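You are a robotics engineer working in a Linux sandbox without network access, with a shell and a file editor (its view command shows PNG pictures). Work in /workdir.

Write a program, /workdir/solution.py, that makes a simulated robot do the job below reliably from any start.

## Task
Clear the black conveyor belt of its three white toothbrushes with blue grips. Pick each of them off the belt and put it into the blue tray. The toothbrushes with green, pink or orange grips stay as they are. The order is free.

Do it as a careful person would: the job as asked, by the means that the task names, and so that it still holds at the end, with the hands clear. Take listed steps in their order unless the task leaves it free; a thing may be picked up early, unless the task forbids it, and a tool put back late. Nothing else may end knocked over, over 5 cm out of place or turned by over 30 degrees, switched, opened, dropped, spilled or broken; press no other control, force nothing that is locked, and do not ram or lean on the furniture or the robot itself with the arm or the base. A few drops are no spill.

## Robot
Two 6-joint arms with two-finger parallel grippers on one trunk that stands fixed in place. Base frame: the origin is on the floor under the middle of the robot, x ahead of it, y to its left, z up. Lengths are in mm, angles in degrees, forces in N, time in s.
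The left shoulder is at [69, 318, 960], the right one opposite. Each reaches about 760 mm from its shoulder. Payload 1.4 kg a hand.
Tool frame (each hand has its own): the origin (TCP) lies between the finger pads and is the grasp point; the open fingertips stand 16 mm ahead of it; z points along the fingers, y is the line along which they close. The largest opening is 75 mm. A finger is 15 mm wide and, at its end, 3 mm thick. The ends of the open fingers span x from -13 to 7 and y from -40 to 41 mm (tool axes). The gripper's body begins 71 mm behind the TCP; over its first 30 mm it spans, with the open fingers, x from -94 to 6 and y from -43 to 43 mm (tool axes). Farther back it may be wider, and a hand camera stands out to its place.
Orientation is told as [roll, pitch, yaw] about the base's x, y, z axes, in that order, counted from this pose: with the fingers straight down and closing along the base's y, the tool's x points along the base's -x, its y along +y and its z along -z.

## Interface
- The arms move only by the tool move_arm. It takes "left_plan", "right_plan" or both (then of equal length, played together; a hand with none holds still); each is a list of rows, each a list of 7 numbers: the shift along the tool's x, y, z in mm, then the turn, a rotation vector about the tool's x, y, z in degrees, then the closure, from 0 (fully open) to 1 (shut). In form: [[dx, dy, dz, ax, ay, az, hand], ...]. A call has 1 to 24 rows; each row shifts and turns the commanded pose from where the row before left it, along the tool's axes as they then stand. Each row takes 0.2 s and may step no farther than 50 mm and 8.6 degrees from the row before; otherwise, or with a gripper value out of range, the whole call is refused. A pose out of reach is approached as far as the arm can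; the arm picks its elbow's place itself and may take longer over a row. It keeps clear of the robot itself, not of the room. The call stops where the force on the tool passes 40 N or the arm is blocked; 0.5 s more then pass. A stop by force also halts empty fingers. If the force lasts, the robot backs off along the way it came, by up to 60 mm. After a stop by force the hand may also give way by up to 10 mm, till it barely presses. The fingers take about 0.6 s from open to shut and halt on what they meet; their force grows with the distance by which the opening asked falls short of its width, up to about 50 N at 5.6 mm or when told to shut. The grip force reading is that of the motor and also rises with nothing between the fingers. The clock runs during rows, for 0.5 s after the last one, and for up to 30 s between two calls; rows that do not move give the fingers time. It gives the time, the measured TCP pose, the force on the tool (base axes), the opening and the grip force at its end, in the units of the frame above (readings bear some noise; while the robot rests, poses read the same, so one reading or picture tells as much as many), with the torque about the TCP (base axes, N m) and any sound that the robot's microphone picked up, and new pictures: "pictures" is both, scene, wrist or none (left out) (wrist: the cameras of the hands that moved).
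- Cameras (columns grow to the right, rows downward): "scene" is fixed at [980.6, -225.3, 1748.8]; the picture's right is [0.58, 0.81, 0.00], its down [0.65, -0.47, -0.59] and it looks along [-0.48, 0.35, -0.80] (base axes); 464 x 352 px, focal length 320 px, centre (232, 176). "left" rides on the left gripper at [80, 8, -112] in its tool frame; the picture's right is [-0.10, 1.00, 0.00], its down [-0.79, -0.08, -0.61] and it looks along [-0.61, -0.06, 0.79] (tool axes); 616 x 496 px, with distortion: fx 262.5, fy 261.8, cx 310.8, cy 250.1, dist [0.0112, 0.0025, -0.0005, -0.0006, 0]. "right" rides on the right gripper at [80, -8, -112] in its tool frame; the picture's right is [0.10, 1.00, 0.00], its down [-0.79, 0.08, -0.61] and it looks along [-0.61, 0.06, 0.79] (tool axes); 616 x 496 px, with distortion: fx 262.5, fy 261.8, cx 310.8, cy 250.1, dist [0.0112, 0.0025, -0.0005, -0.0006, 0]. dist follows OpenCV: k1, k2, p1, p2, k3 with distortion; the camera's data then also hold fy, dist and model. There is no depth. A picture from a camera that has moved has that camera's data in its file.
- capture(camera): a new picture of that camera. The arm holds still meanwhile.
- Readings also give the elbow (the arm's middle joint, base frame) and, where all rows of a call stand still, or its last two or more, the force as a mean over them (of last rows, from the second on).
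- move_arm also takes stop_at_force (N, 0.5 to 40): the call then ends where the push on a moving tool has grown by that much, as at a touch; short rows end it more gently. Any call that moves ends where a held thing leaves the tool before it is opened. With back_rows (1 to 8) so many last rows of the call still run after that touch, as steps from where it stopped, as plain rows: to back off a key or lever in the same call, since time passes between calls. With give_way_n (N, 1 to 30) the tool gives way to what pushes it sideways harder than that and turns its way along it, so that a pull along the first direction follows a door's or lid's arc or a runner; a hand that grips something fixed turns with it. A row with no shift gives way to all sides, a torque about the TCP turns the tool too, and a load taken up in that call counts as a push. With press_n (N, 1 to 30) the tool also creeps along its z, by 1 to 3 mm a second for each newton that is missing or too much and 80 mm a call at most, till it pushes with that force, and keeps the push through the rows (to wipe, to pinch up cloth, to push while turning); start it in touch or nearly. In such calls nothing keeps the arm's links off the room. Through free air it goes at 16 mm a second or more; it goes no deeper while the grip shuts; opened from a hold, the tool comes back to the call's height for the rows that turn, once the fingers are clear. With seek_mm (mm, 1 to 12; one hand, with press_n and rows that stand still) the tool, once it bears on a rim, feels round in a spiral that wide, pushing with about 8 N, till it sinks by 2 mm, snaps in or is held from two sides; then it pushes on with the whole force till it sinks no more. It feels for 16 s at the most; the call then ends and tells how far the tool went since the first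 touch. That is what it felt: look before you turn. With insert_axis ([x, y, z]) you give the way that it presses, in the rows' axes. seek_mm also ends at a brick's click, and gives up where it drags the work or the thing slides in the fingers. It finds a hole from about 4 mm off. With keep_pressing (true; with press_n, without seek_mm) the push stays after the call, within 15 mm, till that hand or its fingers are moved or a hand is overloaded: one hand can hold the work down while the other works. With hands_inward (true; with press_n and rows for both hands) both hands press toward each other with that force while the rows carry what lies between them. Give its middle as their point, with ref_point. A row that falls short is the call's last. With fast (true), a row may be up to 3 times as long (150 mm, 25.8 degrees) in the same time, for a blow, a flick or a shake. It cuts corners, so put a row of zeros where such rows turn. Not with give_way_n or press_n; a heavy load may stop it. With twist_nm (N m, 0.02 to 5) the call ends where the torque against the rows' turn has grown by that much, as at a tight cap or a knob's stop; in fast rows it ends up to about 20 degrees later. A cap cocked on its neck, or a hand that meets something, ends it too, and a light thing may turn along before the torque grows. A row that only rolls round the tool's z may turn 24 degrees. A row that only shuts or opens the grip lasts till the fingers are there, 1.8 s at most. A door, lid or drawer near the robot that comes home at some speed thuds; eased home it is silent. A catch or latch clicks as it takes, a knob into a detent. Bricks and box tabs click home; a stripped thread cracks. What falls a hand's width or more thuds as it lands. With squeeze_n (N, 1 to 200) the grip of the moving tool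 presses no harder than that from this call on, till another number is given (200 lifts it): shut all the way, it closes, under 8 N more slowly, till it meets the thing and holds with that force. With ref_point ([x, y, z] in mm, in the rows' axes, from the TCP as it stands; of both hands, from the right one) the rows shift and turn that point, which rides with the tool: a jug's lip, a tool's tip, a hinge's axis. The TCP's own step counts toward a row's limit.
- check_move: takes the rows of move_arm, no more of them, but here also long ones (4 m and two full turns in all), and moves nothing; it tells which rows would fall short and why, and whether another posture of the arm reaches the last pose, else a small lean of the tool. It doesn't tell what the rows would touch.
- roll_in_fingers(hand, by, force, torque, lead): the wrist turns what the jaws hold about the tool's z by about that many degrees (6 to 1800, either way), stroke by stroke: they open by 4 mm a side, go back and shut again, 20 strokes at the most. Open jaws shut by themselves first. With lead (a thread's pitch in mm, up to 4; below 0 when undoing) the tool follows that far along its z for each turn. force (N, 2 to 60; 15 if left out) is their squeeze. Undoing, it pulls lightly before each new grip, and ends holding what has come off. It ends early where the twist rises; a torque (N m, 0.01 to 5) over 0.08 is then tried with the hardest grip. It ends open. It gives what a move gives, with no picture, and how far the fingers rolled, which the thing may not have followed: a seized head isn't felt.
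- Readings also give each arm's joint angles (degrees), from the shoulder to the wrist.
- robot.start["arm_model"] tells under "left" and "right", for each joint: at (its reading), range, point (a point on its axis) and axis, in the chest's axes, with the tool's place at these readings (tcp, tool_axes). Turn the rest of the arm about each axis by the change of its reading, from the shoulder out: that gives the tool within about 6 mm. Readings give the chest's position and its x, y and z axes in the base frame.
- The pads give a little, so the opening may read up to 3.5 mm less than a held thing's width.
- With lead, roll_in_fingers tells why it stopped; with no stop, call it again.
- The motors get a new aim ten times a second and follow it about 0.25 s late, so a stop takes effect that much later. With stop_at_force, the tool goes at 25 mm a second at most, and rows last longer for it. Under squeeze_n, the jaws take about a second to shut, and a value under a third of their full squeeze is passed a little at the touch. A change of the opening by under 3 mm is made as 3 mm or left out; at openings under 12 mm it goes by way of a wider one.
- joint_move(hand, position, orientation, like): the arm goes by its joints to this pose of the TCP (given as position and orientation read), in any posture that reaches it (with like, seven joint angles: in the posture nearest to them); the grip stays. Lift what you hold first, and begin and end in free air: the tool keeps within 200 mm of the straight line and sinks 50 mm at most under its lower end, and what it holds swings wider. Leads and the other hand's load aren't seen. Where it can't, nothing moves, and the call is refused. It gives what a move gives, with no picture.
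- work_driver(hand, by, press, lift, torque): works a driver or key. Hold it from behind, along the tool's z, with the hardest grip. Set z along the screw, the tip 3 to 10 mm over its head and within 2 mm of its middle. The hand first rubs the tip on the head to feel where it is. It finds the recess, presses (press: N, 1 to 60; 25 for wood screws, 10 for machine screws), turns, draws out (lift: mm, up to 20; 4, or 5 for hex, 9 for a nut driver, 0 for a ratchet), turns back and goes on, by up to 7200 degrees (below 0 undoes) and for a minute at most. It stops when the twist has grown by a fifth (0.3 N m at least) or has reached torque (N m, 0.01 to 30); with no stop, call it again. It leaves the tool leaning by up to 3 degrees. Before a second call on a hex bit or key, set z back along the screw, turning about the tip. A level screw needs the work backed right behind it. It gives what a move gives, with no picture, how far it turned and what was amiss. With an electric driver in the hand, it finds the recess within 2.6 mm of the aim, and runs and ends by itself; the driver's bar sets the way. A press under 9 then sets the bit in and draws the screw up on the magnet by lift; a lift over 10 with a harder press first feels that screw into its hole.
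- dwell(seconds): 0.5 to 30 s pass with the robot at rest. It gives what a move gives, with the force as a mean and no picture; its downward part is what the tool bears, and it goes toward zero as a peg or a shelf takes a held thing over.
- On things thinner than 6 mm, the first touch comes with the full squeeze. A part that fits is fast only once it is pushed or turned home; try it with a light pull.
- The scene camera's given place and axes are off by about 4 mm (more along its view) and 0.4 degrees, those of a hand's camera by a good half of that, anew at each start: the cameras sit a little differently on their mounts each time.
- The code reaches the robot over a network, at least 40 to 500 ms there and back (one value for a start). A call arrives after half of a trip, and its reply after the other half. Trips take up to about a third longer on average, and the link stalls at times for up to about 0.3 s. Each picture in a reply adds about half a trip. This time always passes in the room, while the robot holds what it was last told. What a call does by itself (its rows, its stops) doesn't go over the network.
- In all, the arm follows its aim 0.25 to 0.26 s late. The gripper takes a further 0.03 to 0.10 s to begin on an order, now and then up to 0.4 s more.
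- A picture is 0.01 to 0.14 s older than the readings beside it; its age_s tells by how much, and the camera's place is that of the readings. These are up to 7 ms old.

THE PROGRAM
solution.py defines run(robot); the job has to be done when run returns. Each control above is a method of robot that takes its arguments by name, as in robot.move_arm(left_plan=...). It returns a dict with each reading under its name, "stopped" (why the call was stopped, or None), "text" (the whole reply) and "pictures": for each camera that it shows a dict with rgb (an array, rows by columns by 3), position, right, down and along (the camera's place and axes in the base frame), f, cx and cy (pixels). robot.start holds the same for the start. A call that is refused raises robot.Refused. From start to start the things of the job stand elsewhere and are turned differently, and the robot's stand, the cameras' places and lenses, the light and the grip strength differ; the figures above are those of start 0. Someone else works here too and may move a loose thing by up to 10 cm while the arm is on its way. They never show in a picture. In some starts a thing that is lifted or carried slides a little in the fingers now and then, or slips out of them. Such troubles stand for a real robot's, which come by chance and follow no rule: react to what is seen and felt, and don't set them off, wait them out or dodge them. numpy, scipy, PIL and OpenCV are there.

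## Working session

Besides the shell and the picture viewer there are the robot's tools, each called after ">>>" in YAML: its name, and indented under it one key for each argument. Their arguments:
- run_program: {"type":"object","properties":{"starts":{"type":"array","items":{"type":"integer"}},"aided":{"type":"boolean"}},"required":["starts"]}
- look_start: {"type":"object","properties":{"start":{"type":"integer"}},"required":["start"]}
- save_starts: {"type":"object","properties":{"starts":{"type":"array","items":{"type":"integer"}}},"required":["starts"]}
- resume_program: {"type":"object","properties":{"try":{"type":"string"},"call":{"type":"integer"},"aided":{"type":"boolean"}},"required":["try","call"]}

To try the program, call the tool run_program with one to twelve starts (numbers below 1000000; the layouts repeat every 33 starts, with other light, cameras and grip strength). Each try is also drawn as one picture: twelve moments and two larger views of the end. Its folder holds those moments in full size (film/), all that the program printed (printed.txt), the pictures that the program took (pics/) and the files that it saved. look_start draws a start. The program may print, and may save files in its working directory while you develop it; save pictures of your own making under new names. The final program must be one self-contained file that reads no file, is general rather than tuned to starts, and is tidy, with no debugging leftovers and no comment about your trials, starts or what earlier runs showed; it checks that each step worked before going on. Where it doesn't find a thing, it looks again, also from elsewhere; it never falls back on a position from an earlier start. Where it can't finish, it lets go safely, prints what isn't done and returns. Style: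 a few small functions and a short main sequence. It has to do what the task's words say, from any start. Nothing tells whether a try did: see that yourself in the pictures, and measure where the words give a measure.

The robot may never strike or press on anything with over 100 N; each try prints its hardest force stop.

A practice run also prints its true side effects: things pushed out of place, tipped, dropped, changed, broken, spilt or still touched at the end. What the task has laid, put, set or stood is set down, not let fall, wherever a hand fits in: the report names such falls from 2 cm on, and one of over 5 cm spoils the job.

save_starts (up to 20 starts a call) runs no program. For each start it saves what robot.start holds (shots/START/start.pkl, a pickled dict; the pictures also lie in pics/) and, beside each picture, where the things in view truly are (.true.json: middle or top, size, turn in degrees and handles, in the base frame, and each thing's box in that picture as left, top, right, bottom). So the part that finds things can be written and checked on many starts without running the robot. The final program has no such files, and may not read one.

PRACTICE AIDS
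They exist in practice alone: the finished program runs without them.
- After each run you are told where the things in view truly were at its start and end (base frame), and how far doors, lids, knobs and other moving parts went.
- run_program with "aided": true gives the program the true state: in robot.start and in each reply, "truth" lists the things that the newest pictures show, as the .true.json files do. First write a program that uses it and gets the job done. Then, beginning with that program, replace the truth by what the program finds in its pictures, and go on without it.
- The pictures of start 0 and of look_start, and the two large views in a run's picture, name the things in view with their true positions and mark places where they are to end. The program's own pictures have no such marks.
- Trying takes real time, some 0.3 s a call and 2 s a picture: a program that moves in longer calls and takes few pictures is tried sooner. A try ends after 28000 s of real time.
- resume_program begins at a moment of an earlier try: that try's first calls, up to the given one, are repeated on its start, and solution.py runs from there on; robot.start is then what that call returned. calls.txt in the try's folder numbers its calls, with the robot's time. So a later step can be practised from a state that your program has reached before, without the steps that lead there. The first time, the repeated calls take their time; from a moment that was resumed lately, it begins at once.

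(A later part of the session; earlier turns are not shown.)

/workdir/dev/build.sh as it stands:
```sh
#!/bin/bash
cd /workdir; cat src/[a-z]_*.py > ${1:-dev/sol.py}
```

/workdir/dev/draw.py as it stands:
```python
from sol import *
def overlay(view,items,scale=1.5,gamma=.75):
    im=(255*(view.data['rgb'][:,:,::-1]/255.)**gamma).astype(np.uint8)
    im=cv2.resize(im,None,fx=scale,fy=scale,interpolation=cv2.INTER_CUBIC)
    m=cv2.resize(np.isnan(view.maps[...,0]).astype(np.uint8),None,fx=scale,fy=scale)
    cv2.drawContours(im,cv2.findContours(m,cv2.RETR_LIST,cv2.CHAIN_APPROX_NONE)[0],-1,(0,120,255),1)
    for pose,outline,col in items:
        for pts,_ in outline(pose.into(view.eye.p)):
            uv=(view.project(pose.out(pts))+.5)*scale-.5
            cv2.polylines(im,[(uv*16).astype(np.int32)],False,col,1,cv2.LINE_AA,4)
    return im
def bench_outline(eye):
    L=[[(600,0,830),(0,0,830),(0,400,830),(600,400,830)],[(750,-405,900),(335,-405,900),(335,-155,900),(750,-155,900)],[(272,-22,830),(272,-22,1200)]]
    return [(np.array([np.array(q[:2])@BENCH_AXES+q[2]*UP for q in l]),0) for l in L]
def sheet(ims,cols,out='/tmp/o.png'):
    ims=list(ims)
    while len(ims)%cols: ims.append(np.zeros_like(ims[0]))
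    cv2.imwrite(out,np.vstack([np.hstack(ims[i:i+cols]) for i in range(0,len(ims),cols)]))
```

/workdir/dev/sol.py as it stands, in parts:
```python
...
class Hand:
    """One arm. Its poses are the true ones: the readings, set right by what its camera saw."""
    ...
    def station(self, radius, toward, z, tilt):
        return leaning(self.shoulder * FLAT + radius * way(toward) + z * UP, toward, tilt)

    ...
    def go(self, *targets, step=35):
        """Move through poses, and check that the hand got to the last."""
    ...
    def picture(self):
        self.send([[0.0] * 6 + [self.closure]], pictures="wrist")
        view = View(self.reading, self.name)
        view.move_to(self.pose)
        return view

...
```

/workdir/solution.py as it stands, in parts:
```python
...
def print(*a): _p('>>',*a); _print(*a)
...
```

>>> run_program:
  starts: [112,113,114,115,116,117,118,119,120,121,122,123]

```text
start 112: the program ran to its end; ended at 268 s after 124 calls; force stops 0; side effects: none; picture: runs/023_start112/film.png
truly, at the start (base frame, mm): blank toothbrush middle [509.0, 438.0, 909.0], turned -120.0 degrees; blue tray middle [509.0, 11.0, 841.0], turned -28.0 degrees; blank toothbrush middle [474.0, 488.0, 909.0], turned 45.0 degrees; blank toothbrush middle [400.0, 550.0, 909.0], turned -95.0 degrees; blank green-grip toothbrush middle [622.0, 236.0, 843.0], turned 135.0 degrees; grey tray middle [637.0, 248.0, 841.0], turned 45.0 degrees; blank pink-grip toothbrush middle [653.0, 259.0, 843.0], turned 135.0 degrees; blank orange-grip toothbrush middle [678.0, 288.0, 843.0], turned 134.0 degrees; pen middle [743.0, 333.0, 835.0], turned 129.0 degrees; pen middle [780.0, 391.0, 835.0], turned 142.0 degrees; pen middle [814.0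, 446.0, 835.0], turned 125.0 degrees
truly, at the end (base frame, mm): blank toothbrush middle [504.0, 16.0, 843.0], turned 55.0 degrees; blue tray middle [509.0, 12.0, 841.0], turned -28.0 degrees; blank toothbrush middle [464.0, 35.0, 843.0], turned 61.0 degrees; blank toothbrush middle [535.0, -4.0, 843.0], turned 65.0 degrees
Done: the brushes lie in the blue tray.

start 113: the program ran to its end; ended at 237 s after 122 calls; force stops 0; side effects: none; picture: runs/023_start113/film.png
truly, at the start (base frame, mm): blank toothbrush middle [513.0, 474.0, 909.0], turned -135.0 degrees; blue tray middle [632.0, 10.0, 841.0], turned -125.0 degrees; blank toothbrush middle [491.0, 554.0, 909.0], turned -123.0 degrees; blank toothbrush middle [375.0, 599.0, 909.0], turned 48.0 degrees
truly, at the end (base frame, mm): blank toothbrush middle [605.0, -26.0, 843.0], turned 147.0 degrees; blue tray middle [631.0, 7.0, 841.0], turned -125.0 degrees; blank toothbrush middle [628.0, 1.0, 843.0], turned 145.0 degrees; blank toothbrush middle [644.0, 29.0, 843.0], turned -35.0 degrees
Done: the brushes lie in the blue tray.

start 114: the program ran to its end; ended at 277 s after 162 calls; force stops 0; side effects: none; picture: runs/023_start114/film.png
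truly, at the start (base frame, mm): blank toothbrush middle [548.0, 487.0, 909.0], turned -121.0 degrees; blue tray middle [515.0, -54.0, 841.0], turned 159.0 degrees; blank toothbrush middle [547.0, 591.0, 909.0], turned -135.0 degrees; blank toothbrush middle [466.0, 600.0, 909.0], turned 57.0 degrees
truly, at the end (base frame, mm): blank toothbrush middle [513.0, -47.0, 843.0], turned 70.0 degrees; blue tray middle [513.0, -54.0, 841.0], turned 159.0 degrees; blank toothbrush middle [478.0, -39.0, 843.0], turned 69.0 degrees; blank toothbrush middle [544.0, -64.0, 843.0], turned -112.0 degrees
Setback: the left hand was stopped: stopped in row 3 (left hand): the held thing left the tool; the commanded pose is now the measured one
Setback: the left hand was stopped: stopped in row 3 (left hand): the held thing left the tool; the commanded pose is now the measured one
Done: the brushes lie in the blue tray.

start 115: the program ran to its end; ended at 224 s after 126 calls; force stops 0; side effects: none; picture: runs/023_start115/film.png
truly, at the start (base frame, mm): blank toothbrush middle [453.0, 549.0, 909.0], turned 38.0 degrees; blue tray middle [576.0, -45.0, 841.0], turned -71.0 degrees; blank toothbrush middle [474.0, 488.0, 909.0], turned 45.0 degrees; blank toothbrush middle [419.0, 597.0, 909.0], turned -127.0 degrees
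truly, at the end (base frame, mm): blank toothbrush middle [587.0, -70.0, 843.0], turned 22.0 degrees; blue tray middle [577.0, -40.0, 841.0], turned -71.0 degrees; blank toothbrush middle [576.0, -33.0, 843.0], turned 20.0 degrees; blank toothbrush middle [563.0, -9.0, 843.0], turned -162.0 degrees; blank green-grip toothbrush middle [610.0, 297.0, 843.0], turned 135.0 degrees
Done: the brushes lie in the blue tray.

start 116: the program ran to its end; ended at 214 s after 125 calls; force stops 0; side effects: none; picture: runs/023_start116/film.png
truly, at the start (base frame, mm): blank toothbrush middle [578.0, 463.0, 909.0], turned -139.0 degrees; blue tray middle [540.0, -52.0, 841.0], turned 166.0 degrees; blank toothbrush middle [489.0, 476.0, 909.0], turned -111.0 degrees; blank toothbrush middle [487.0, 640.0, 909.0], turned 39.0 degrees
truly, at the end (base frame, mm): blank toothbrush middle [511.0, -41.0, 843.0], turned 76.0 degrees; blue tray middle [538.0, -52.0, 841.0], turned 166.0 degrees; blank toothbrush middle [540.0, -50.0, 843.0], turned 79.0 degrees; blank toothbrush middle [567.0, -59.0, 843.0], turned -107.0 degrees
Done: the brushes lie in the blue tray.

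start 117: the program ran to its end; ended at 238 s after 118 calls; force stops 0; side effects: none; picture: runs/023_start117/film.png
truly, at the start (base frame, mm): blank toothbrush middle [510.0, 439.0, 909.0], turned 50.0 degrees; blue tray middle [578.0, 15.0, 841.0], turned 47.0 degrees; blank toothbrush middle [498.0, 488.0, 909.0], turned -136.0 degrees; blank toothbrush middle [383.0, 564.0, 909.0], turned -123.0 degrees
truly, at the end (base frame, mm): blank toothbrush middle [589.0, 26.0, 843.0], turned -43.0 degrees; blue tray middle [576.0, 12.0, 841.0], turned 47.0 degrees; blank toothbrush middle [564.0, 0.0, 843.0], turned 138.0 degrees; blank toothbrush middle [543.0, -27.0, 843.0], turned 137.0 degrees; blank green-grip toothbrush middle [623.0, 283.0, 843.0], turned 135.0 degrees
Done: the brushes lie in the blue tray.

start 118: the program ran to its end; ended at 241 s after 129 calls; force stops 0; side effects: none; picture: runs/023_start118/film.png
truly, at the start (base frame, mm): blank toothbrush middle [489.0, 466.0, 909.0], turned 42.0 degrees; blue tray middle [441.0, 13.0, 841.0], turned 18.0 degrees; blank toothbrush middle [463.0, 544.0, 909.0], turned -137.0 degrees; blank toothbrush middle [411.0, 579.0, 909.0], turned -117.0 degrees
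truly, at the end (base frame, mm): blank toothbrush middle [474.0, 20.0, 843.0], turned -73.0 degrees; blue tray middle [441.0, 13.0, 841.0], turned 18.0 degrees; blank toothbrush middle [442.0, 12.0, 843.0], turned 107.0 degrees; blank toothbrush middle [408.0, 2.0, 843.0], turned 107.0 degrees; blank green-grip toothbrush middle [578.0, 263.0, 843.0], turned 135.0 degrees; grey tray middle [593.0, 275.0, 841.0], turned 45.0 degrees; blank pink-grip toothbrush middle [609.0, 286.0, 843.0], turned 135.0 degrees; blank orange-grip toothbrush middle [634.0, 315.0, 843.0], turned 134.0 degrees
Setback: the brush is no longer where it lay
Done: the brushes lie in the blue tray.

start 119: the program ran to its end; ended at 351 s after 165 calls; force stops 0; side effects: none; picture: runs/023_start119/film.png
truly, at the start (base frame, mm): blank toothbrush middle [542.0, 457.0, 909.0], turned -145.0 degrees; blue tray middle [585.0, -76.0, 841.0], turned -13.0 degrees; blank toothbrush middle [462.0, 543.0, 909.0], turned 37.0 degrees; blank toothbrush middle [390.0, 593.0, 909.0], turned -128.0 degrees
truly, at the end (base frame, mm): blank toothbrush middle [575.0, -65.0, 843.0], turned 77.0 degrees; blue tray middle [586.0, -76.0, 841.0], turned -13.0 degrees; blank toothbrush middle [605.0, -85.0, 843.0], turned 78.0 degrees; blank toothbrush middle [539.0, -60.0, 842.0], turned 77.0 degrees
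Done: the brushes lie in the blue tray.

start 120: the program ran to its end; ended at 227 s after 121 calls; force stops 0; side effects: none; picture: runs/023_start120/film.png
truly, at the start (base frame, mm): blank toothbrush middle [586.0, 515.0, 909.0], turned 42.0 degrees; blue tray middle [559.0, -22.0, 841.0], turned 63.0 degrees; blank toothbrush middle [509.0, 523.0, 909.0], turned 45.0 degrees; blank toothbrush middle [523.0, 651.0, 909.0], turned 31.0 degrees
truly, at the end (base frame, mm): blank toothbrush middle [582.0, 9.0, 843.0], turned -27.0 degrees; blue tray middle [560.0, -21.0, 841.0], turned 63.0 degrees; blank toothbrush middle [547.0, -49.0, 843.0], turned -26.0 degrees; blank toothbrush middle [566.0, -16.0, 843.0], turned -26.0 degrees
Setback: the brush is no longer where it lay
Done: the brushes lie in the blue tray.

start 121: the program ran to its end; ended at 216 s after 127 calls; force stops 0; side effects: none; picture: runs/023_start121/film.png
truly, at the start (base frame, mm): blank toothbrush middle [513.0, 441.0, 909.0], turned 37.0 degrees; blue tray middle [543.0, -7.0, 841.0], turned 148.0 degrees; blank toothbrush middle [470.0, 503.0, 909.0], turned -157.0 degrees; blank toothbrush middle [394.0, 569.0, 909.0], turned 45.0 degrees; blank green-grip toothbrush middle [626.0, 281.0, 843.0], turned 135.0 degrees; grey tray middle [641.0, 293.0, 841.0], turned 45.0 degrees; blank pink-grip toothbrush middle [656.0, 304.0, 843.0], turned 135.0 degrees; blank orange-grip toothbrush middle [681.0, 333.0, 843.0], turned 134.0 degrees
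truly, at the end (base frame, mm): blank toothbrush middle [518.0, 12.0, 843.0], turned 58.0 degrees; blue tray middle [542.0, -6.0, 841.0], turned 148.0 degrees; blank toothbrush middle [573.0, -13.0, 843.0], turned 61.0 degrees; blank toothbrush middle [533.0, -1.0, 843.0], turned -122.0 degrees
Done: the brushes lie in the blue tray.

start 122: the program ran to its end; ended at 256 s after 124 calls; force stops 0; side effects: none; picture: runs/023_start122/film.png
truly, at the start (base frame, mm): blank toothbrush middle [587.0, 484.0, 909.0], turned -128.0 degrees; blue tray middle [556.0, -21.0, 841.0], turned -83.0 degrees; blank toothbrush middle [474.0, 488.0, 909.0], turned 45.0 degrees; blank toothbrush middle [448.0, 624.0, 909.0], turned 25.0 degrees
truly, at the end (base frame, mm): blank toothbrush middle [553.0, 13.0, 843.0], turned -174.0 degrees; blue tray middle [557.0, -18.0, 841.0], turned -84.0 degrees; blank toothbrush middle [566.0, -45.0, 843.0], turned 7.0 degrees; blank toothbrush middle [562.0, -17.0, 843.0], turned 5.0 degrees
Done: the brushes lie in the blue tray.

start 123: the program ran to its end; ended at 300 s after 123 calls; force stops 0; side effects: brush was dropped, not set down; blank toothbrush was let fall 91 cm into its place; picture: runs/023_start123/film.png
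truly, at the start (base frame, mm): blank toothbrush middle [527.0, 528.0, 909.0], turned -153.0 degrees; blue tray middle [601.0, -3.0, 841.0], turned -124.0 degrees; blank toothbrush middle [474.0, 559.0, 909.0], turned 45.0 degrees; blank toothbrush middle [449.0, 609.0, 909.0], turned 30.0 degrees
truly, at the end (base frame, mm): blue tray middle [601.0, -3.0, 841.0], turned -124.0 degrees; blank toothbrush middle [604.0, -5.0, 843.0], turned -33.0 degrees; blank toothbrush middle [621.0, 23.0, 843.0], turned -33.0 degrees
Setback: the left hand was stopped: stopped in row 8 (left hand): the held thing left the tool; the commanded pose is now the measured one
Not done: only 2 of the 3 brushes were seen in the tray.
```

```bash
cd /workdir; for s in 123 114; do echo == $s; grep -v "track 0\.[89]\|bend\|ttray\| tray " runs/023_start$s/trace.txt | cut -c1-250; done; grep -h STOP runs/01[3-9]*/trace.txt runs/023*/trace.txt | cut -c1-45,85-230
```

```text
== 123
[16] #4 brushes 0.90(435,607,918 h31 p0 r3) 0.89(461,557,918 h45 p0 r-1) 0.86(520,529,914 h-153 p0 r2)
[16] choose left (435,607,918 h31 p0 r3) grip(-42,0,10 t35 r0) cost 1.2
[28] lower 1/-0/16.8 0/0/13.0 -0/0/7.3 -1/0/2.1 -1/0/1.6 -1/-0/1.4 -1/-0/1.9 rot [ 0.  -0.5  0.3] Fz 3.2
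[29] width 12.4
[32] route D456 r235 a15 room 34 held
[34] lay 0.2 (-0,-34,11 h180 p-0 r0) roll 0
[41] lower -3/-0/8.6 -2/0/6.5 -0/-1/3.4 rot [ 0.1 -0.1  0. ] Fz 1.8
[47] #11 brushes 1.03(606,8,847 h-33 p0 r-1)
[47] route D456 r310 a15 room 27 
[49] #12 brushes 0.90(461,556,918 h45 p0 r-1) 0.85(520,529,914 h-153 p0 r2)
[49] choose left (461,556,918 h45 p0 r-1) grip(-56,0,10 t30 r0) cost 1.1
[61] lower 0/-0/17.1 0/1/11.9 -0/0/7.2 1/0/2.4 1/-0/1.2 1/-0/0.7 1/-0/1.1 rot [-0.3 -0.5 -0.2] Fz 1.1
[62] width 12.5
[65] lay 0.2 (-0,0,11 h180 p-0 r-0) roll 0
[65] route D456 r235 a15 room 18 held
[74] lower 0/2/19.5 1/1/15.8 0/0/9.8 -0/0/6.0 1/-0/4.1 rot [ 0.  -0.   0.1] Fz 1.9
[80] #18 brushes 1.04(589,-20,848 h-32 p0 r-2) 0.99(606,8,847 h-33 p0 r2)
[80] route D456 r310 a15 room 27 
[82] #19 brushes 0.86(520,529,914 h-153 p0 r1)
[82] choose left (520,529,914 h-153 p0 r1) grip(32,0,10 t-35 r0) cost 2.0
[96] lower 1/1/19.0 -0/1/14.5 0/-0/11.7 1/0/8.9 1/-1/5.7 1/-1/1.3 1/-1/0.7 1/-1/0.3 1/-1/0.9 rot [ 0.  -0.6  0.3] Fz 4.3
[97] width 10.1
[100] lay 0.2 (0,34,11 h0 p-0 r-0) roll 0
[100] route D456 r260 a15 room 19 held
[101] STOP stopped in row 8 (left hand): the held thing left the tool; the comman [(10.1, 0.0), (10.1, 0.0), (10.1, 0.0), (10.1, 0.0), (0.0, 0.0)] [343.2, 360.5, 988.3] [276.9, -319.8, 1020.1]
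[101] >> Setback: the left hand was stopped: stopped in row 8 (left hand): the held thing left the tool; the commanded pose is now the measured one
[103] #23 brushes
[105] #24 brushes
[107] #25 brushes
[109] #26 brushes
[109] route D456 r310 a15 room 27 
[111] #27 brushes 1.05(588,-21,846 h-32 p0 r-1) 0.97(606,7,845 h-33 p0 r3)
[113] #28 brushes 0.94(609,13,845 h-32 p0 r1) 0.75(591,-16,844 h-33 p0 r-8)
[115] #29 brushes 1.04(585,-21,849 h-32 p0 r-0) 0.92(613,3,840 h-33 p0 r6)
[115] route D456 r235 a15 room 59 
[118] #30 brushes 0.96(624,31,843 h-32 p0 r-9) 0.95(605,2,844 h-31 p0 r-7)
[120] #31 brushes 0.96(606,3,843 h-32 p0 r-8) 0.96(624,32,842 h-33 p0 r-9)
[122] #32 brushes 0.96(624,29,843 h-32 p0 r-5) 0.94(608,2,843 h-32 p0 r-11)
[123] >> Not done: only 2 of the 3 brushes were seen in the tray.
== 114
[16] #4 brushes 0.95(471,598,908 h57 p0 r-1) 0.87(555,592,905 h-135 p0 r1) 0.79(557,489,904 h-120 p0 r6)
[16] choose left (471,598,908 h57 p0 r-1) grip(-25,0,10 t25 r0) cost 2.1
[29] lower -0/-1/19.7 -0/-1/16.1 0/-0/11.0 0/0/5.6 -0/0/2.1 -0/1/2.2 -0/1/1.7 -0/1/2.2 rot [-0.2 -0.4 -0.5] Fz 0.8
[30] width 11.7
[33] STOP stopped in row 3 (left hand): the held thing left the tool; the comman [(28.1, 0.0), (11.7, 0.0), (11.7, 0.0), (11.7, 0.0), (0.0, 0.0)] [449.9, 576.3, 976.1] [266.3, -321.4, 1018.0]
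[33] >> Setback: the left hand was stopped: stopped in row 3 (left hand): the held thing left the tool; the commanded pose is now the measured one
[36] #8 brushes 0.95(459,589,909 h56 p0 r-2) 0.85(554,595,905 h-135 p0 r2) 0.79(556,491,904 h-120 p0 r6)
[36] choose left (459,589,909 h56 p0 r-2) grip(-24,0,10 t20 r0) cost 2.0
[49] lower -0/0/19.9 0/0/14.9 -1/1/9.5 1/0/7.1 0/-0/2.1 0/-0/2.0 0/-0/1.8 0/1/1.9 rot [-0.5 -0.2 -0.3] Fz -0.8
[50] width 11.7
[53] STOP stopped in row 3 (left hand): the held thing left the tool; the comman [(28.1, 0.0), (11.7, 0.0), (11.7, 0.0), (11.7, 0.0), (0.0, 0.0)] [438.2, 562.1, 976.0] [266.3, -321.5, 1018.0]
[53] >> Setback: the left hand was stopped: stopped in row 3 (left hand): the held thing left the tool; the commanded pose is now the measured one
[56] #12 brushes 0.95(449,577,908 h62 p0 r-2) 0.83(554,594,905 h-135 p0 r1) 0.77(556,491,904 h-120 p0 r6)
[56] choose left (449,577,908 h62 p0 r-2) grip(-9,0,10 t20 r0) cost 2.0
[69] lower -0/1/19.0 0/1/15.5 -0/0/10.9 0/0/7.0 1/0/2.2 1/0/1.9 1/0/1.5 0/0/1.7 rot [ 0.  -0.  -0.1] Fz -0.4
[70] width 10.9
[73] route D474 r285 a15 room 29 held
[75] lay 2.0 (-0,-17,11 h180 p0 r-0) roll 30
[79] #18 held 0.86 grip(-7,0,10 t20 r0) nominal 0.82
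[85] lower -1/1/16.1 -1/1/11.6 -0/-0/5.7 -1/2/4.8 -0/5/4.5 0/5/5.1 rot [ 2.  -0.  -0.1] Fz -0.3
[91] #19 brushes 0.91(558,-66,838 h-110 p0 r12)
[91] route D474 r310 a15 room 44 
[93] #20 brushes 0.87(553,594,906 h-135 p0 r1) 0.80(556,491,904 h-120 p0 r5)
[93] choose left (556,491,904 h-120 p0 r5) grip(2,0,10 t-35 r0) cost 2.0
[106] lower 2/-0/24.9 2/1/17.8 0/0/12.5 -0/1/7.3 -0/1/4.7 -0/1/4.4 -0/1/4.1 -1/0/4.7 rot [ 0.2 -0.7  0.1] Fz -0.6
[107] width 10.9
[110] lay 1.0 (0,8,11 h0 p0 r-0) roll -20
[110] route D474 r310 a25 room 15 held
[120] lower -3/4/25.9 -1/-0/16.2 -1/0/12.7 -0/1/10.5 -1/-2/3.7 rot [0.3 0.2 0.2] Fz 1.7
[126] #26 brushes 1.11(556,-66,838 h-110 p0 r11) 1.05(523,-48,840 h69 p0 r-7)
[126] route D474 r310 a15 room 44 
[128] #27 brushes 0.87(554,594,905 h-135 p0 r1)
[128] choose left (554,594,905 h-135 p0 r1) grip(17,0,10 t-35 r0) cost 2.4
[140] lower 2/2/15.4 1/0/8.4 2/-0/6.6 1/-0/2.0 1/0/1.5 1/-0/1.8 1/-0/2.1 rot [-0.1 -0.9  0.2] Fz 3.9
[141] width 10.5
[144] lay 0.9 (0,42,11 h0 p-0 r0) roll -10
[144] route D474 r285 a35 room 12 held
[153] lower -4/4/18.6 -2/-0/8.7 -1/1/6.4 -2/1/3.1 rot [0.3 0.5 0.1] Fz 0.8
[159] #33 brushes 1.10(487,-40,839 h69 p0 r-6) 1.10(555,-66,838 h-110 p0 r12) 1.07(521,-48,840 h70 p0 r-7)
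[159] route D474 r310 a15 room 44 
[161] #34 brushes
[162] >> Done: the brushes lie in the blue tray.
[33] STOP stopped in row 6 (left hand): the h1.7, 0.0), (11.7, 0.0), (11.7, 0.0), (11.7, 0.0), (0.0, 0.0)] [314.7, 384.8, 1009.7] [280.6, -314.5, 1020.6]
[41] STOP stopped in row 2 (left hand): the h8.0, 0.0), (11.7, 0.0), (11.7, 0.0), (11.7, 0.0), (0.0, 0.0)] [440.3, 609.2, 970.9] [282.0, -318.9, 1020.1]
[120] STOP stopped in row 7 (left hand): the 12.4, 0.0), (12.4, 0.0), (12.4, 0.0), (12.4, 0.0), (0.0, 0.0)] [320.9, 394.4, 1008.5] [273.5, -316.4, 1018.4]
[72] STOP stopped in row 10 (left hand): the .6, 0.0), (8.6, 0.0), (8.6, 0.0), (8.6, 0.0), (0.0, 0.0)] [265.1, 329.4, 1016.7] [289.4, -321.0, 1023.0]
[90] STOP stopped in row 2 (left hand): the h8.1, 0.0), (8.6, 0.0), (8.6, 0.0), (8.6, 0.0), (0.0, 0.0)] [467.6, 522.5, 955.3] [289.4, -321.1, 1023.0]
[133] STOP stopped in row 2 (left hand): the 28.0, 0.0), (12.0, 0.0), (12.0, 0.0), (12.0, 0.0), (0.0, 0.0)] [474.0, -27.2, 905.1] [283.4, -324.8, 1021.8]
[198] STOP stopped in row 6 (left hand): the 12.1, 0.0), (12.1, 0.0), (12.1, 0.0), (12.1, 0.0), (0.0, 0.0)] [461.4, 327.4, 978.3] [282.8, -315.3, 1018.7]
[74] STOP stopped in row 1 (right hand): the .0, 12.2), (0.0, 12.2), (0.0, 12.2), (0.0, 4.3), (0.0, 0.0)] [236.1, 427.8, 1018.2] [458.6, 42.3, 887.6]
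[125] STOP stopped in row 2 (left hand): the 27.7, 0.0), (27.7, 0.0), (8.4, 0.0), (8.4, 0.0), (0.0, 0.0)] [483.3, 422.4, 940.3] [275.5, -316.6, 1018.2]
[33] STOP stopped in row 3 (left hand): the h8.1, 0.0), (11.7, 0.0), (11.7, 0.0), (11.7, 0.0), (0.0, 0.0)] [449.9, 576.3, 976.1] [266.3, -321.4, 1018.0]
[53] STOP stopped in row 3 (left hand): the h8.1, 0.0), (11.7, 0.0), (11.7, 0.0), (11.7, 0.0), (0.0, 0.0)] [438.2, 562.1, 976.0] [266.3, -321.5, 1018.0]
[101] STOP stopped in row 8 (left hand): the 10.1, 0.0), (10.1, 0.0), (10.1, 0.0), (10.1, 0.0), (0.0, 0.0)] [343.2, 360.5, 988.3] [276.9, -319.8, 1020.1]
```

View /workdir/runs/023_start123/film.png

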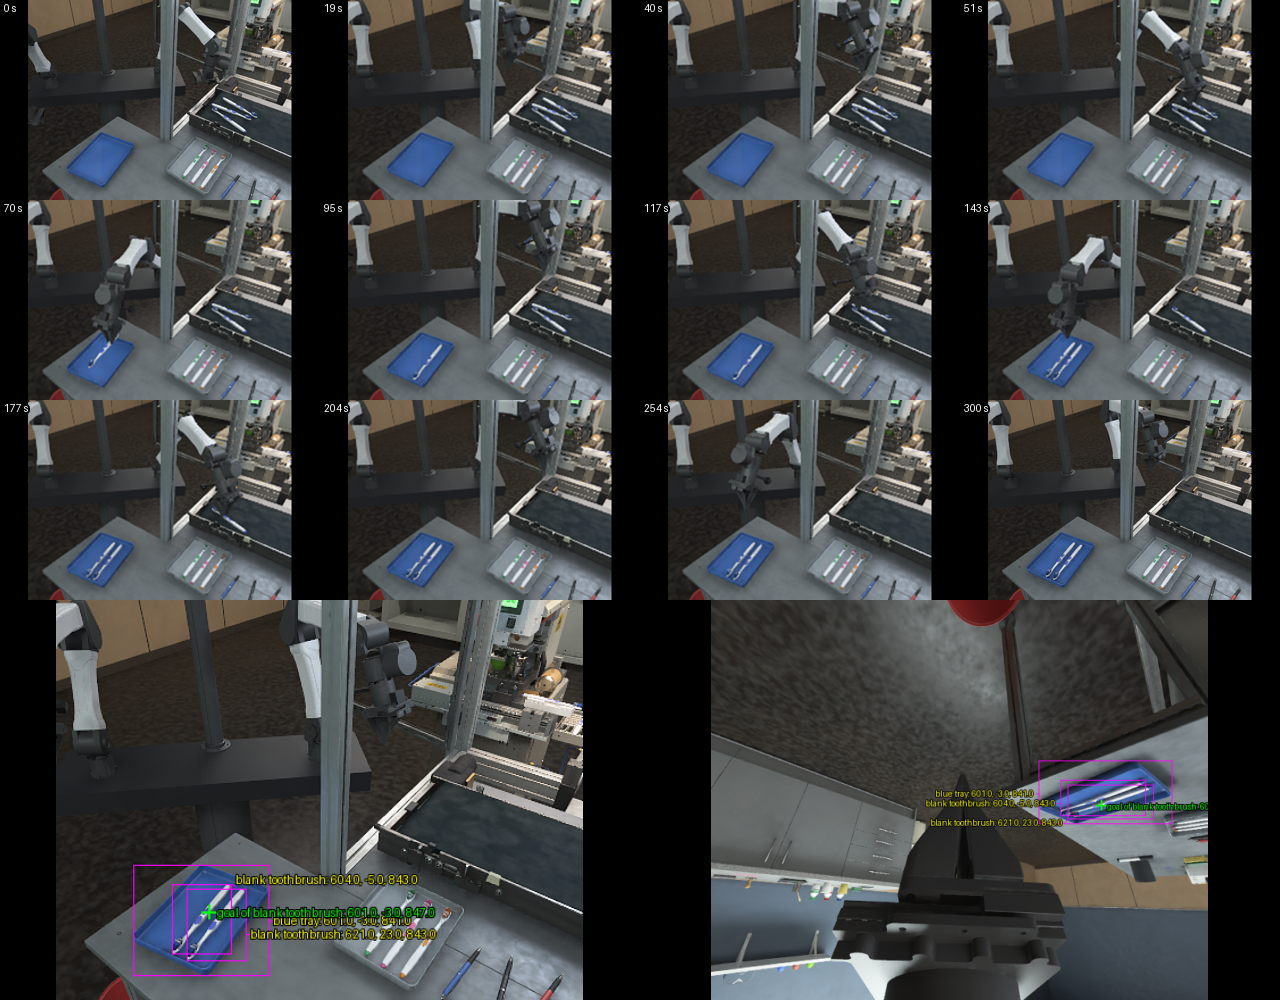

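```bash
cd /workdir; python dev/logs.py 019_start107 -1.25 2 41 43 45 46
```

```text
(no output)
```

View /tmp/o.png

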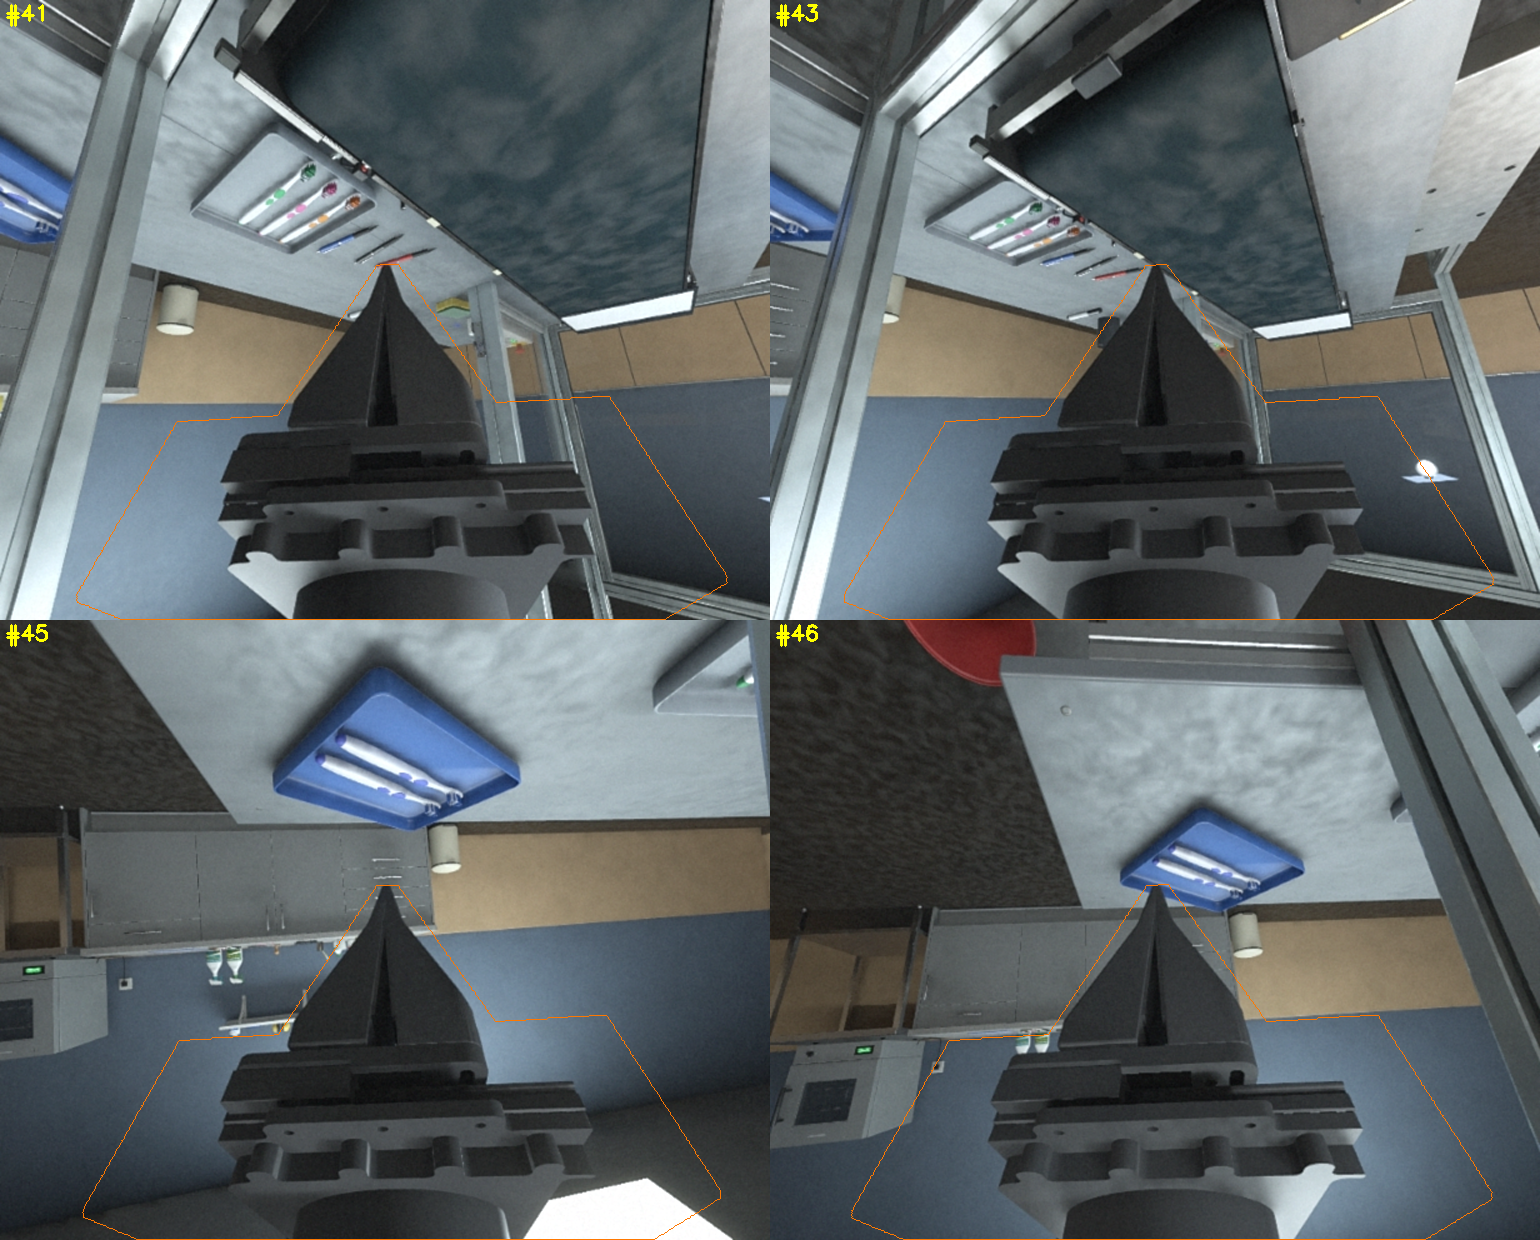

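```bash
cd /workdir; tail -2 runs/019_start107/calls.txt; dev/build.sh; cp dev/sol.py solution.py; cat >> solution.py <<'EOF'

def run(robot):
    h=Hand(robot,'left'); h.closure=1.0
    for r,t,z,tilt in ((300,25,1020,-15),(330,15,1020,-25),(250,0,1020,-25),(250,25,1020,-30)):
        try:
            h.go(h.station(r,t,z,tilt)); h.picture()
        except Exception as e: print(e); continue
        print([ (o.get('name'),o.get('middle')) for o in h.reading.get('truth',[]) if 'blank toothbrush' in str(o.get('name'))])
EOF
```

```text
219 419.9 s move_arm
220 429.5 s move_arm
```

>>> resume_program:
  try: "019_start107"
  call: 220
  aided: true

```text
start 107: the program ran to its end; ended at 430 s after 0 calls; force stops 0; side effects: none; picture: runs/024_start107/film.png
truly, at the start (base frame, mm): blank toothbrush middle [576.0, 394.0, 909.0], turned -131.0 degrees; blue tray middle [694.0, -82.0, 841.0], turned 101.0 degrees; blank toothbrush middle [501.0, 457.0, 909.0], turned 31.0 degrees; blank toothbrush middle [486.0, 555.0, 909.0], turned 39.0 degrees
truly, at the end (base frame, mm): blank toothbrush middle [169.0, -70.0, 51.0], turned 92.0 degrees; blue tray middle [696.0, -83.0, 841.0], turned 101.0 degrees; blank toothbrush middle [697.0, -72.0, 843.0], turned 11.0 degrees; blank toothbrush middle [704.0, -105.0, 843.0], turned 11.0 degrees
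truly, parts that move: printer-side guard door turns from 0 (shut) to 100 (open) degrees: 100 at the start, 100 to 100 on the way, 100 at the end
the left hand cannot reach [ 332.  427. 1020.]
the left hand cannot reach [ 379.  385. 1020.]
the left hand cannot reach [ 310.  300. 1020.]
the left hand cannot reach [ 287.  406. 1020.]
```

```bash
cd /workdir; dev/build.sh solution.py; python -c "import solution"; grep -n "open(\|pickle\|truth\|_p(\|sleep\|#" solution.py | cut -c1-130; sed -n '/^class Hold/,/^def find_tray/p;/^# -* moving/,/^def survey/p' solution.py
```

```text
22:# A toothbrush from its cap to its neck: place along its axis, radius, height over the axis.
27:# The fixed furniture, from the table's near corner: along the belt and across it.
33:# The arms: where they swing, their links, and the wrist's place in the tool frame.
44:# ---------------------------------------------------------------- geometry
154:# ---------------------------------------------------------------- seeing
567:# ---------------------------------------------------------------- moving
711:# ---------------------------------------------------------------- planning
896:# ---------------------------------------------------------------- the job
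901:# The soft wrist lets the fingers slide ahead as they touch down: the arm's reach, and how far.
class Hold:
    """The tool's pose on the brush that it holds, kept up to date from the brush's blue marks."""

    PLACES = np.arange(-92.0, 93, 2)
    BACK = np.c_[PLACES, 0 * PLACES, np.interp(PLACES, PROFILE[:, 0], PROFILE[:, 1:].sum(1))]
    SLIDES = box_points(np.arange(-16, 17, 2), np.arange(-18, 19, 3))

    def __init__(self, grip, view, marks_show):
        self.first = self.grip = grip
        self.pattern, self.failures = self.patterns(view, [grip])[0] * marks_show, 0

    def patterns(self, view, grips):
        """For each grip the run of blueness where the brush's back would then be."""
        brushes = stack([view.tool.then(grip.inverse()) for grip in grips]).take(slice(None), None)
        blue = np.fmax.reduce([view.at(brushes.out(self.BACK + y * LEFT))[1] for y in (-2, 0, 2)])
        blue = np.nan_to_num(blue).clip(0, 0.45)
        return unit(gaussian_filter1d(blue, 1) - gaussian_filter1d(blue, 6) + 1e-9)

    def slid(self, shift, pitch):
        pinch = self.first.out(9 * UP) * AHEAD
        return self.first.turned(pitch * LEFT, pinch).shifted(shift * AHEAD)

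    def check(self, view):
        """Follow a slide in the fingers, but never so far that the hand would lie flat."""
        match = self.patterns(view, [self.slid(*slide) for slide in self.SLIDES]) @ self.pattern
        size = length(self.SLIDES)
        best = np.argmax(match - 0.01 * size.clip(0, 10) - 0.005 * size)
        if match[best] > 0.8:
            shift, pitch = self.SLIDES[best]
            tilt = np.degrees(np.arcsin(self.first.R[0, 2]))
            self.grip = self.slid(shift, tilt - np.clip(tilt - pitch, -43, 43))


def find_tray(view, centre, half):
# ---------------------------------------------------------------- moving

OPENING, RELEASE = 28.0, 21.0


class Hand:
    """One arm. Its poses are the true ones: the readings, set right by what its camera saw."""

    def __init__(self, robot, name):
        self.robot, self.name, self.shoulder = robot, name, SHOULDERS[name]
        self.reading, self.aim, self.closure = robot.start, tool_pose(robot.start, name), 0.0
        self.bend, self.hold = np.zeros(3), None

    def true(self, pose, sense=1):
        wrist = pose.out(WRIST)
        bend = level(wrist, bearing(wrist - self.shoulder)).R @ self.bend
        return pose.turned(sense * bend, wrist)

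    def as_read(self, pose):
        return self.true(pose, -1)

    @property
    def pose(self):
        return self.true(tool_pose(self.reading, self.name))

    @property
    def opening(self):
        return self.reading[self.name + "_grip_width"]

    @property
    def holds(self):
        return self.hold is not None and self.opening > 2

    def joints(self, poses):
        """The arm's stretch and the angles of its wrist's pitch and roll at these poses."""
        poses = self.as_read(poses)
        wrist = poses.out(WRIST) - self.shoulder
        outward, fingers = unit(wrist * FLAT), poses.R[..., 2]
        pitch = np.arctan2(np.sum(fingers * outward, -1), -fingers[..., 2])
        out, up = length(wrist * FLAT) - 20 - 74 * np.sin(pitch), wrist[..., 2] + 74 * np.cos(pitch)
        stretch = np.hypot(out, up)
        fold = (FOREARM ** 2 + stretch ** 2 - UPPER_ARM ** 2) / (2 * FOREARM * stretch)
        slope = np.arctan2(up, out) - np.arccos(np.clip(fold, -1, 1))
        back = -np.cos(pitch)[..., None] * outward - np.sin(pitch)[..., None] * UP
        roll = np.arctan2(np.sum(back * poses.R[..., 1], -1), np.sum(back * poses.R[..., 0], -1))
        return stretch, 76.3 + np.degrees(slope - pitch), np.degrees(roll)

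    def radius(self, pose):
        return length((pose.p - self.shoulder) * FLAT)

    def station(self, radius, toward, z, tilt):
        return leaning(self.shoulder * FLAT + radius * way(toward) + z * UP, toward, tilt)

    def eased(self, pose):
        """The pose, drawn toward the shoulder as far as the arm needs to reach it with ease."""
        inward = unit((self.shoulder - pose.p) * FLAT)
        poses = Pose(pose.p + np.outer(np.arange(0, 300, 5), inward), np.tile(pose.R, (60, 1, 1)))
        return poses.take(np.argmax(self.joints(poses)[0] < 495))

    def arc(self, start, end, step):
        """Poses from start to end that swing round the shoulder."""
        swing = wrap(bearing(end.p - self.shoulder) - bearing(start.p - self.shoulder))
        flat = end.turned(-swing * UP, self.shoulder)
        shift, twist = flat.p - start.p, rotvec(flat.R @ start.R.T)
        sweep = np.radians(abs(swing)) * max(self.radius(start), self.radius(end))
        count = int(max((length(shift) + sweep) / step, (length(twist) + abs(swing)) / 7)) + 1
        return [start.turned(k * twist, start.p).shifted(k * shift)
                .turned(k * swing * UP, self.shoulder) for k in np.arange(1, count + 1) / count]

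    def path(self, poses, step):
        return [pose for leg in zip(poses, poses[1:]) for pose in self.arc(*leg, step)]

    def send(self, rows, **options):
        for k in range(0, len(rows), 24):
            self.reading = self.robot.move_arm(**{self.name + "_plan": rows[k:k + 24]}, **options)
            if self.reading["stopped"]:
                self.aim = tool_pose(self.reading, self.name)
                raise Trouble(f"the {self.name} hand was stopped: {self.reading['stopped']}")

    def go(self, *targets, step=35):
        """Move through poses, and check that the hand got to the last."""
        for target in targets:
            stretch, pitch, roll = self.joints(target)
            if stretch > 514 or abs(pitch) > 88 or abs(roll) > 117:
                raise Trouble(f"the {self.name} hand cannot reach {target.p.round()}")
        rows = []
        for pose in self.path([self.aim, *map(self.as_read, targets)], step):
            move, self.aim = self.aim.inverse().then(pose), pose
            rows.append([*move.p.tolist(), *rotvec(move.R).tolist(), self.closure])
        self.send(rows)
        miss = self.aim.inverse().then(tool_pose(self.reading, self.name))
        if length(miss.p) > 40 or length(rotvec(miss.R)) > 12:
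            self.aim = self.aim.then(miss)
            raise Trouble(f"the {self.name} hand fell short of its aim")

    def lower(self, target, enough):
        """Come down on a pose till low enough, or the hand sinks no more. Gives its height."""
        trim, heights = (self.true(self.aim).p - self.pose.p) * UP, []
        for height in range(18, -43, -5):
            self.go(target.shifted(trim + height * UP))
            miss = self.pose.p - target.p
            heights.append(miss[2])
            steps = 2 if miss[2] < 6 else 3 if miss[2] < 11 else 5
            if miss[2] < enough:
                break
            if len(heights) > steps and heights[-1 - steps] - miss[2] < 2:
                self.go(target.shifted(trim + (height + 5 * steps - 3) * UP))
                break
            if miss[2] > 9:
                trim -= 0.6 * miss * FLAT
        return heights[-1]

    def lift(self, height):
        self.go(self.eased(self.pose.shifted(height * UP)), step=20)

    def open_to(self, opening):
        self.closure = float(1 - opening / 75)
        self.send([[0.0] * 6 + [self.closure]] * 3)

    def let_go(self):
        """Open a little, back away along the fingers and rise."""
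        self.open_to(RELEASE)
        self.hold = None
        self.go(Pose(self.pose.out(-18 * UP), self.pose.R))
        self.lift(50)
        self.open_to(0)

    def picture(self):
        self.send([[0.0] * 6 + [self.closure]], pictures="wrist")
        view = View(self.reading, self.name)
        view.move_to(self.pose)
        return view

    def look(self):
        """A picture with the hand and what it holds blanked out."""
        view, parts = self.picture(), hand_corners(self.opening)
        if self.holds:
            self.hold.check(view)
            parts += (self.hold.grip.into(box_points((-95, 95), (-7.5, 7.5), (-7, 10))),)
        for corners in parts:
            view.blank(view.tool.out(corners))
        return view


# ---------------------------------------------------------------- planning

POST_RADIUS = 32.0
HOPELESS, RELAY_COST, OTHER_HAND_COST = 60.0, 3.0, 1.0
FAILED_GRIP_COST, FAILED_LAY_COST = 0.7, 4.0
LANES, LANE_STEPS = np.arange(-7, 8) * 8.5, 4
SLANTS = np.arange(-24, 25, 8)
ROLLS = np.arange(-30, 31, 10)
BRUSH_BALLS = box_points(np.linspace(-86, 86, 9), [0], [0], [BRUSH_RADIUS])

Plan = namedtuple("Plan", "cost spot roll")


def excess(value, limit, scale):
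    return (np.maximum(value - limit, 0) / scale) ** 2


def distance(points, start, end):
    """From points to the stretch between start and end."""
    run = end - start
    share = np.clip(np.sum((points - start) * run, -1) / np.sum(run * run, -1), 0, 1)
    return length(points - start - share[..., None] * run)


def hand_balls(opening):
    """Balls that fill the gripper and its camera: centre in the tool frame, radius."""
    fingers = [(x, side * (opening / 2 + r), z, r) for side in (1, -1)
               for x, z, r in ((-5, 13, 2.5), (4, 13, 2.5), (-4, 2, 5), (-10, -14, 8))]
    return np.array(fingers + [(80, 0, -112, 22), (-45, 0, -95, 62), (*WRIST, 55)])


def brush_rods(brushes):
    return [(*brush.out([(-86, 0, 0), (86, 0, 0)]), BRUSH_RADIUS) for brush in brushes]


def tray_rods(tray):
    corners = (TRAY_HALF - 1.5) * np.array([(1, 1), (1, -1), (-1, -1), (-1, 1), (1, 1)])
    return [(*tray.out(np.c_[corners[k:k + 2], (z, z)]), 1.5) for k in range(4) for z in (11, 21)]


def gap(poses, balls, rods):
    """The least gap between balls that ride with the poses and rods (start, end, radius)."""
    centres = poses.take(slice(None), None).out(balls[:, :3])
    return np.min([distance(centres, a, b) - r - balls[:, 3] for a, b, r in rods], axis=(0, 2))


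def brush_gap(spots, rods):
    return gap(spots, BRUSH_BALLS, rods)


def all_grips():
    """Poses of the tool in a brush's frame, the fingertips on the ground, and their costs."""
    plain = box_points((-65, -50, -35, -20, -5, 10, 25, 45), (1, -1), range(15, 41, 5), [0])
    far = box_points((-78, -60, -35, 20, 45, 75), (1, -1), [40], (-14, 0, 14))
    grips, costs = [], []
    for s, sense, tilt, roll in np.vstack([plain, far[far[:, 0] * far[:, 1] < 0]]):
        sin, cos = np.sin(np.radians(tilt)), np.cos(np.radians(tilt))
        point = s - sense * 11.5 * sin, 0, 16 * cos + 6 * sin - BRUSH_RADIUS
        tool = leaning(point, 90 - 90 * sense, tilt)
        grips.append(rolled(roll).then(tool).shifted(abs(roll) / 4 * UP))
        off_middle = ((s + 15) / 45) ** 2 + excess(s, 15, 25)
        costs.append(off_middle + excess(tilt, 22, 14) + abs(roll) / 5)
    return stack(grips), np.array(costs)


def tray_spots(tray):
    height = (TRAY_FLOOR + BRUSH_RADIUS) * UP
    return tray.then(stack([level(lane * way(slant + 90) + height, slant + flip)
                            for slant in SLANTS for flip in (0, 180) for lane in LANES]))


class Planner:
    """Weighs grips and places to lay a brush by reach and by the room that they leave."""

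    def __init__(self, hands, corner):
        self.hands, self.corner = hands, corner
        self.post = self.bench(*POST, 0)
        self.post_rod = self.post, self.post + 2000 * UP, POST_RADIUS + 25
        self.grips, self.grip_costs = all_grips()

    def bench(self, along, across, z):
        return self.corner + np.array([along, across]) @ BENCH_AXES + z * UP

    def lies_on_belt(self, brush):
        along, across = BENCH_AXES @ (brush.p - self.corner)
        return along > BELT_START - 60 and BELT_SIDES[0] - 45 < across < BELT_SIDES[1] + 45

    def rods(self, tray, brushes):
        return [self.post_rod] + tray_rods(tray) + brush_rods(brushes)

    def room(self, hand, poses, balls, rods):
        arm = distance(self.post, hand.shoulder * FLAT, poses.out(WRIST) * FLAT) - POST_RADIUS - 70
        return np.minimum(gap(poses, balls, rods), arm)

    def side(self, hand, point):
        """Seen from a shoulder: 1 on the belt's side of the post, -1 on the table's."""
        return np.sign(bearing(point - hand.shoulder) - bearing(self.post - hand.shoulder))

    def round_post(self, hand, target):
        """Two poses by which a hand passes the post on a short, low way that leaves room."""
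        balls, toward = hand_balls(hand.opening), bearing(self.post - hand.shoulder)
        if hand.holds:
            held = np.c_[hand.hold.grip.into(BRUSH_BALLS[:, :3]), BRUSH_BALLS[:, 3]]
            balls = np.vstack([balls, held])

        def cost(stations):
            poses = stack(hand.path([hand.pose, *stations, target], 40))
            tight = excess(-self.room(hand, poses, balls, [self.post_rod]), -25, 2)
            return length(np.diff(poses.p, axis=0)).sum() + tight.sum()

        return min(([hand.station(radius, toward + self.side(hand, end.p) * angle,
                                  np.interp(radius, (185, 260), (1020, 985)), 25)
                     for end in (hand.pose, target)]
                    for radius in range(185, 340, 25) for angle in (15, 25, 35, 45)), key=cost)

    def pose_costs(self, hand, poses, opening, rods):
        """How near the poses come to the limits of the arm's joints and to the rods."""
        stretch, pitch, roll = np.abs(hand.joints(poses.shifted(25 * UP)))
        cost = excess(stretch, 475, 20) + excess(pitch, 72, 8) + excess(roll, 85, 15)
        cost[(stretch > 508) | (pitch > 84) | (roll > 110)] = HOPELESS
        fit = cost < HOPELESS
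        cost[fit] += excess(-self.room(hand, poses.take(fit), hand_balls(opening), rods), -4, 4)
        return np.minimum(cost, HOPELESS)

    def viewpoint(self, hand, point):
        """A pose from which the fingers point at a place, as steeply as reach and room allow."""
        tilts = np.arange(20, 61, 5)
        poses = stack([leaning(point, bearing(point - hand.shoulder), tilt) for tilt in tilts])
        poses = poses.shifted(-(170 + 2 * tilts[:, None]) * poses.R[..., 2])
        costs = self.pose_costs(hand, poses, OPENING, [self.post_rod]) + tilts / 25
        return poses.take(np.argmin(costs))

    def pick_costs(self, hand, brushes, rods):
        """The costs of taking brushes that lie at these poses, by brush and grip."""
        poses = brushes.take(slice(None), None).then(self.grips)
        return self.pose_costs(hand, poses, OPENING + 4, rods) + self.grip_costs

    def lay_costs(self, hand, grips, spots, rods):
        """The costs of laying a brush down, by grip, spot and roll about its axis."""
        frames = spots.take(slice(None), None).then(stack(map(rolled, ROLLS)))
        poses = frames.then(grips.take(slice(None), None, None))
        return self.pose_costs(hand, poses, RELEASE, rods) + (ROLLS / 22) ** 2

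    def into_tray(self, hand, grips, tray, inside):
        """For each grip the best place in the tray that leaves nearer lanes for later brushes."""
        spots = tray_spots(tray)
        tight = (excess(-brush_gap(spots, tray_rods(tray)), -13, 4)
                 + excess(np.abs(tray.into(spots.p)[:, 1]), 30, 25)
                 + excess(-brush_gap(spots, [self.post_rod] + brush_rods(inside)), -19, 6))
        costs = self.lay_costs(hand, grips, spots, self.rods(tray, inside)) + tight[:, None]
        lanes = costs.min(2).reshape(len(costs), -1, len(LANES)).clip(0, 12)
        nearer = LANE_STEPS * (1 if tray.into(hand.shoulder)[1] > 0 else -1)
        padded = np.pad(lanes, ((0, 0), (0, 0), (len(LANES),) * 2), constant_values=12)
        for k in range(1, BRUSHES - len(inside)):
            later = padded[..., np.arange(len(LANES)) + len(LANES) + k * nearer]
            costs = costs + 0.5 * (later - lanes).clip(0).reshape(len(costs), -1, 1)
        return self.best(costs, spots)

    def free_spots(self, tray, rods):
        """Poses in which a brush lies on the table, clear of its edges and of the tray."""
        grid = box_points(range(50, 240, 36), range(50, 360, 36), range(0, 360, 20))
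        spots = stack([level(self.bench(u, v, tray.p[2] + BRUSH_RADIUS), h) for u, v, h in grid])
        ends = np.array([spots.out(s * BRUSH_HALF * AHEAD) for s in (1, -1)])
        ends = (ends - self.corner) @ BENCH_AXES.T
        return spots.take(np.all((ends > 25) & (ends < (265, TABLE_WIDTH - 25)), axis=(0, 2))
                          & (brush_gap(spots, rods) > 30) & (length(spots.p - tray.p) > 100))

    def onto_table(self, hand, grips, tray, inside, onward=None):
        """For each grip the best place on the table from which a brush gets on to the tray."""
        rods = self.rods(tray, inside)
        spots = self.free_spots(tray, rods)
        if not len(spots.p):
            return [Plan(HOPELESS, None, 0)] * len(grips.p)
        costs = self.lay_costs(hand, grips, spots, rods) + RELAY_COST
        if onward:
            after = [self.pick_costs(taker, spots, rods) + onward[taker] for taker in onward]
            costs += np.min(after, axis=(0, 2))[:, None]
        return self.best(costs, spots)

    @staticmethod
    def best(costs, spots):
        places = (np.unravel_index(c.argmin(), c.shape) for c in costs)
        return [Plan(c[i, j], spots.take(i), ROLLS[j]) for c, (i, j) in zip(costs, places)]


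# ---------------------------------------------------------------- the job

PARKED = {"left": 35, "right": -5}
MOST_STEPS, MOST_SETBACKS, MOST_TOUCH_UPS = 40, 12, 3

# The soft wrist lets the fingers slide ahead as they touch down: the arm's reach, and how far.
OVERSHOOT = (540.0, 650.0), (0.5, 7.0)


def survey(hand, bearings):
```

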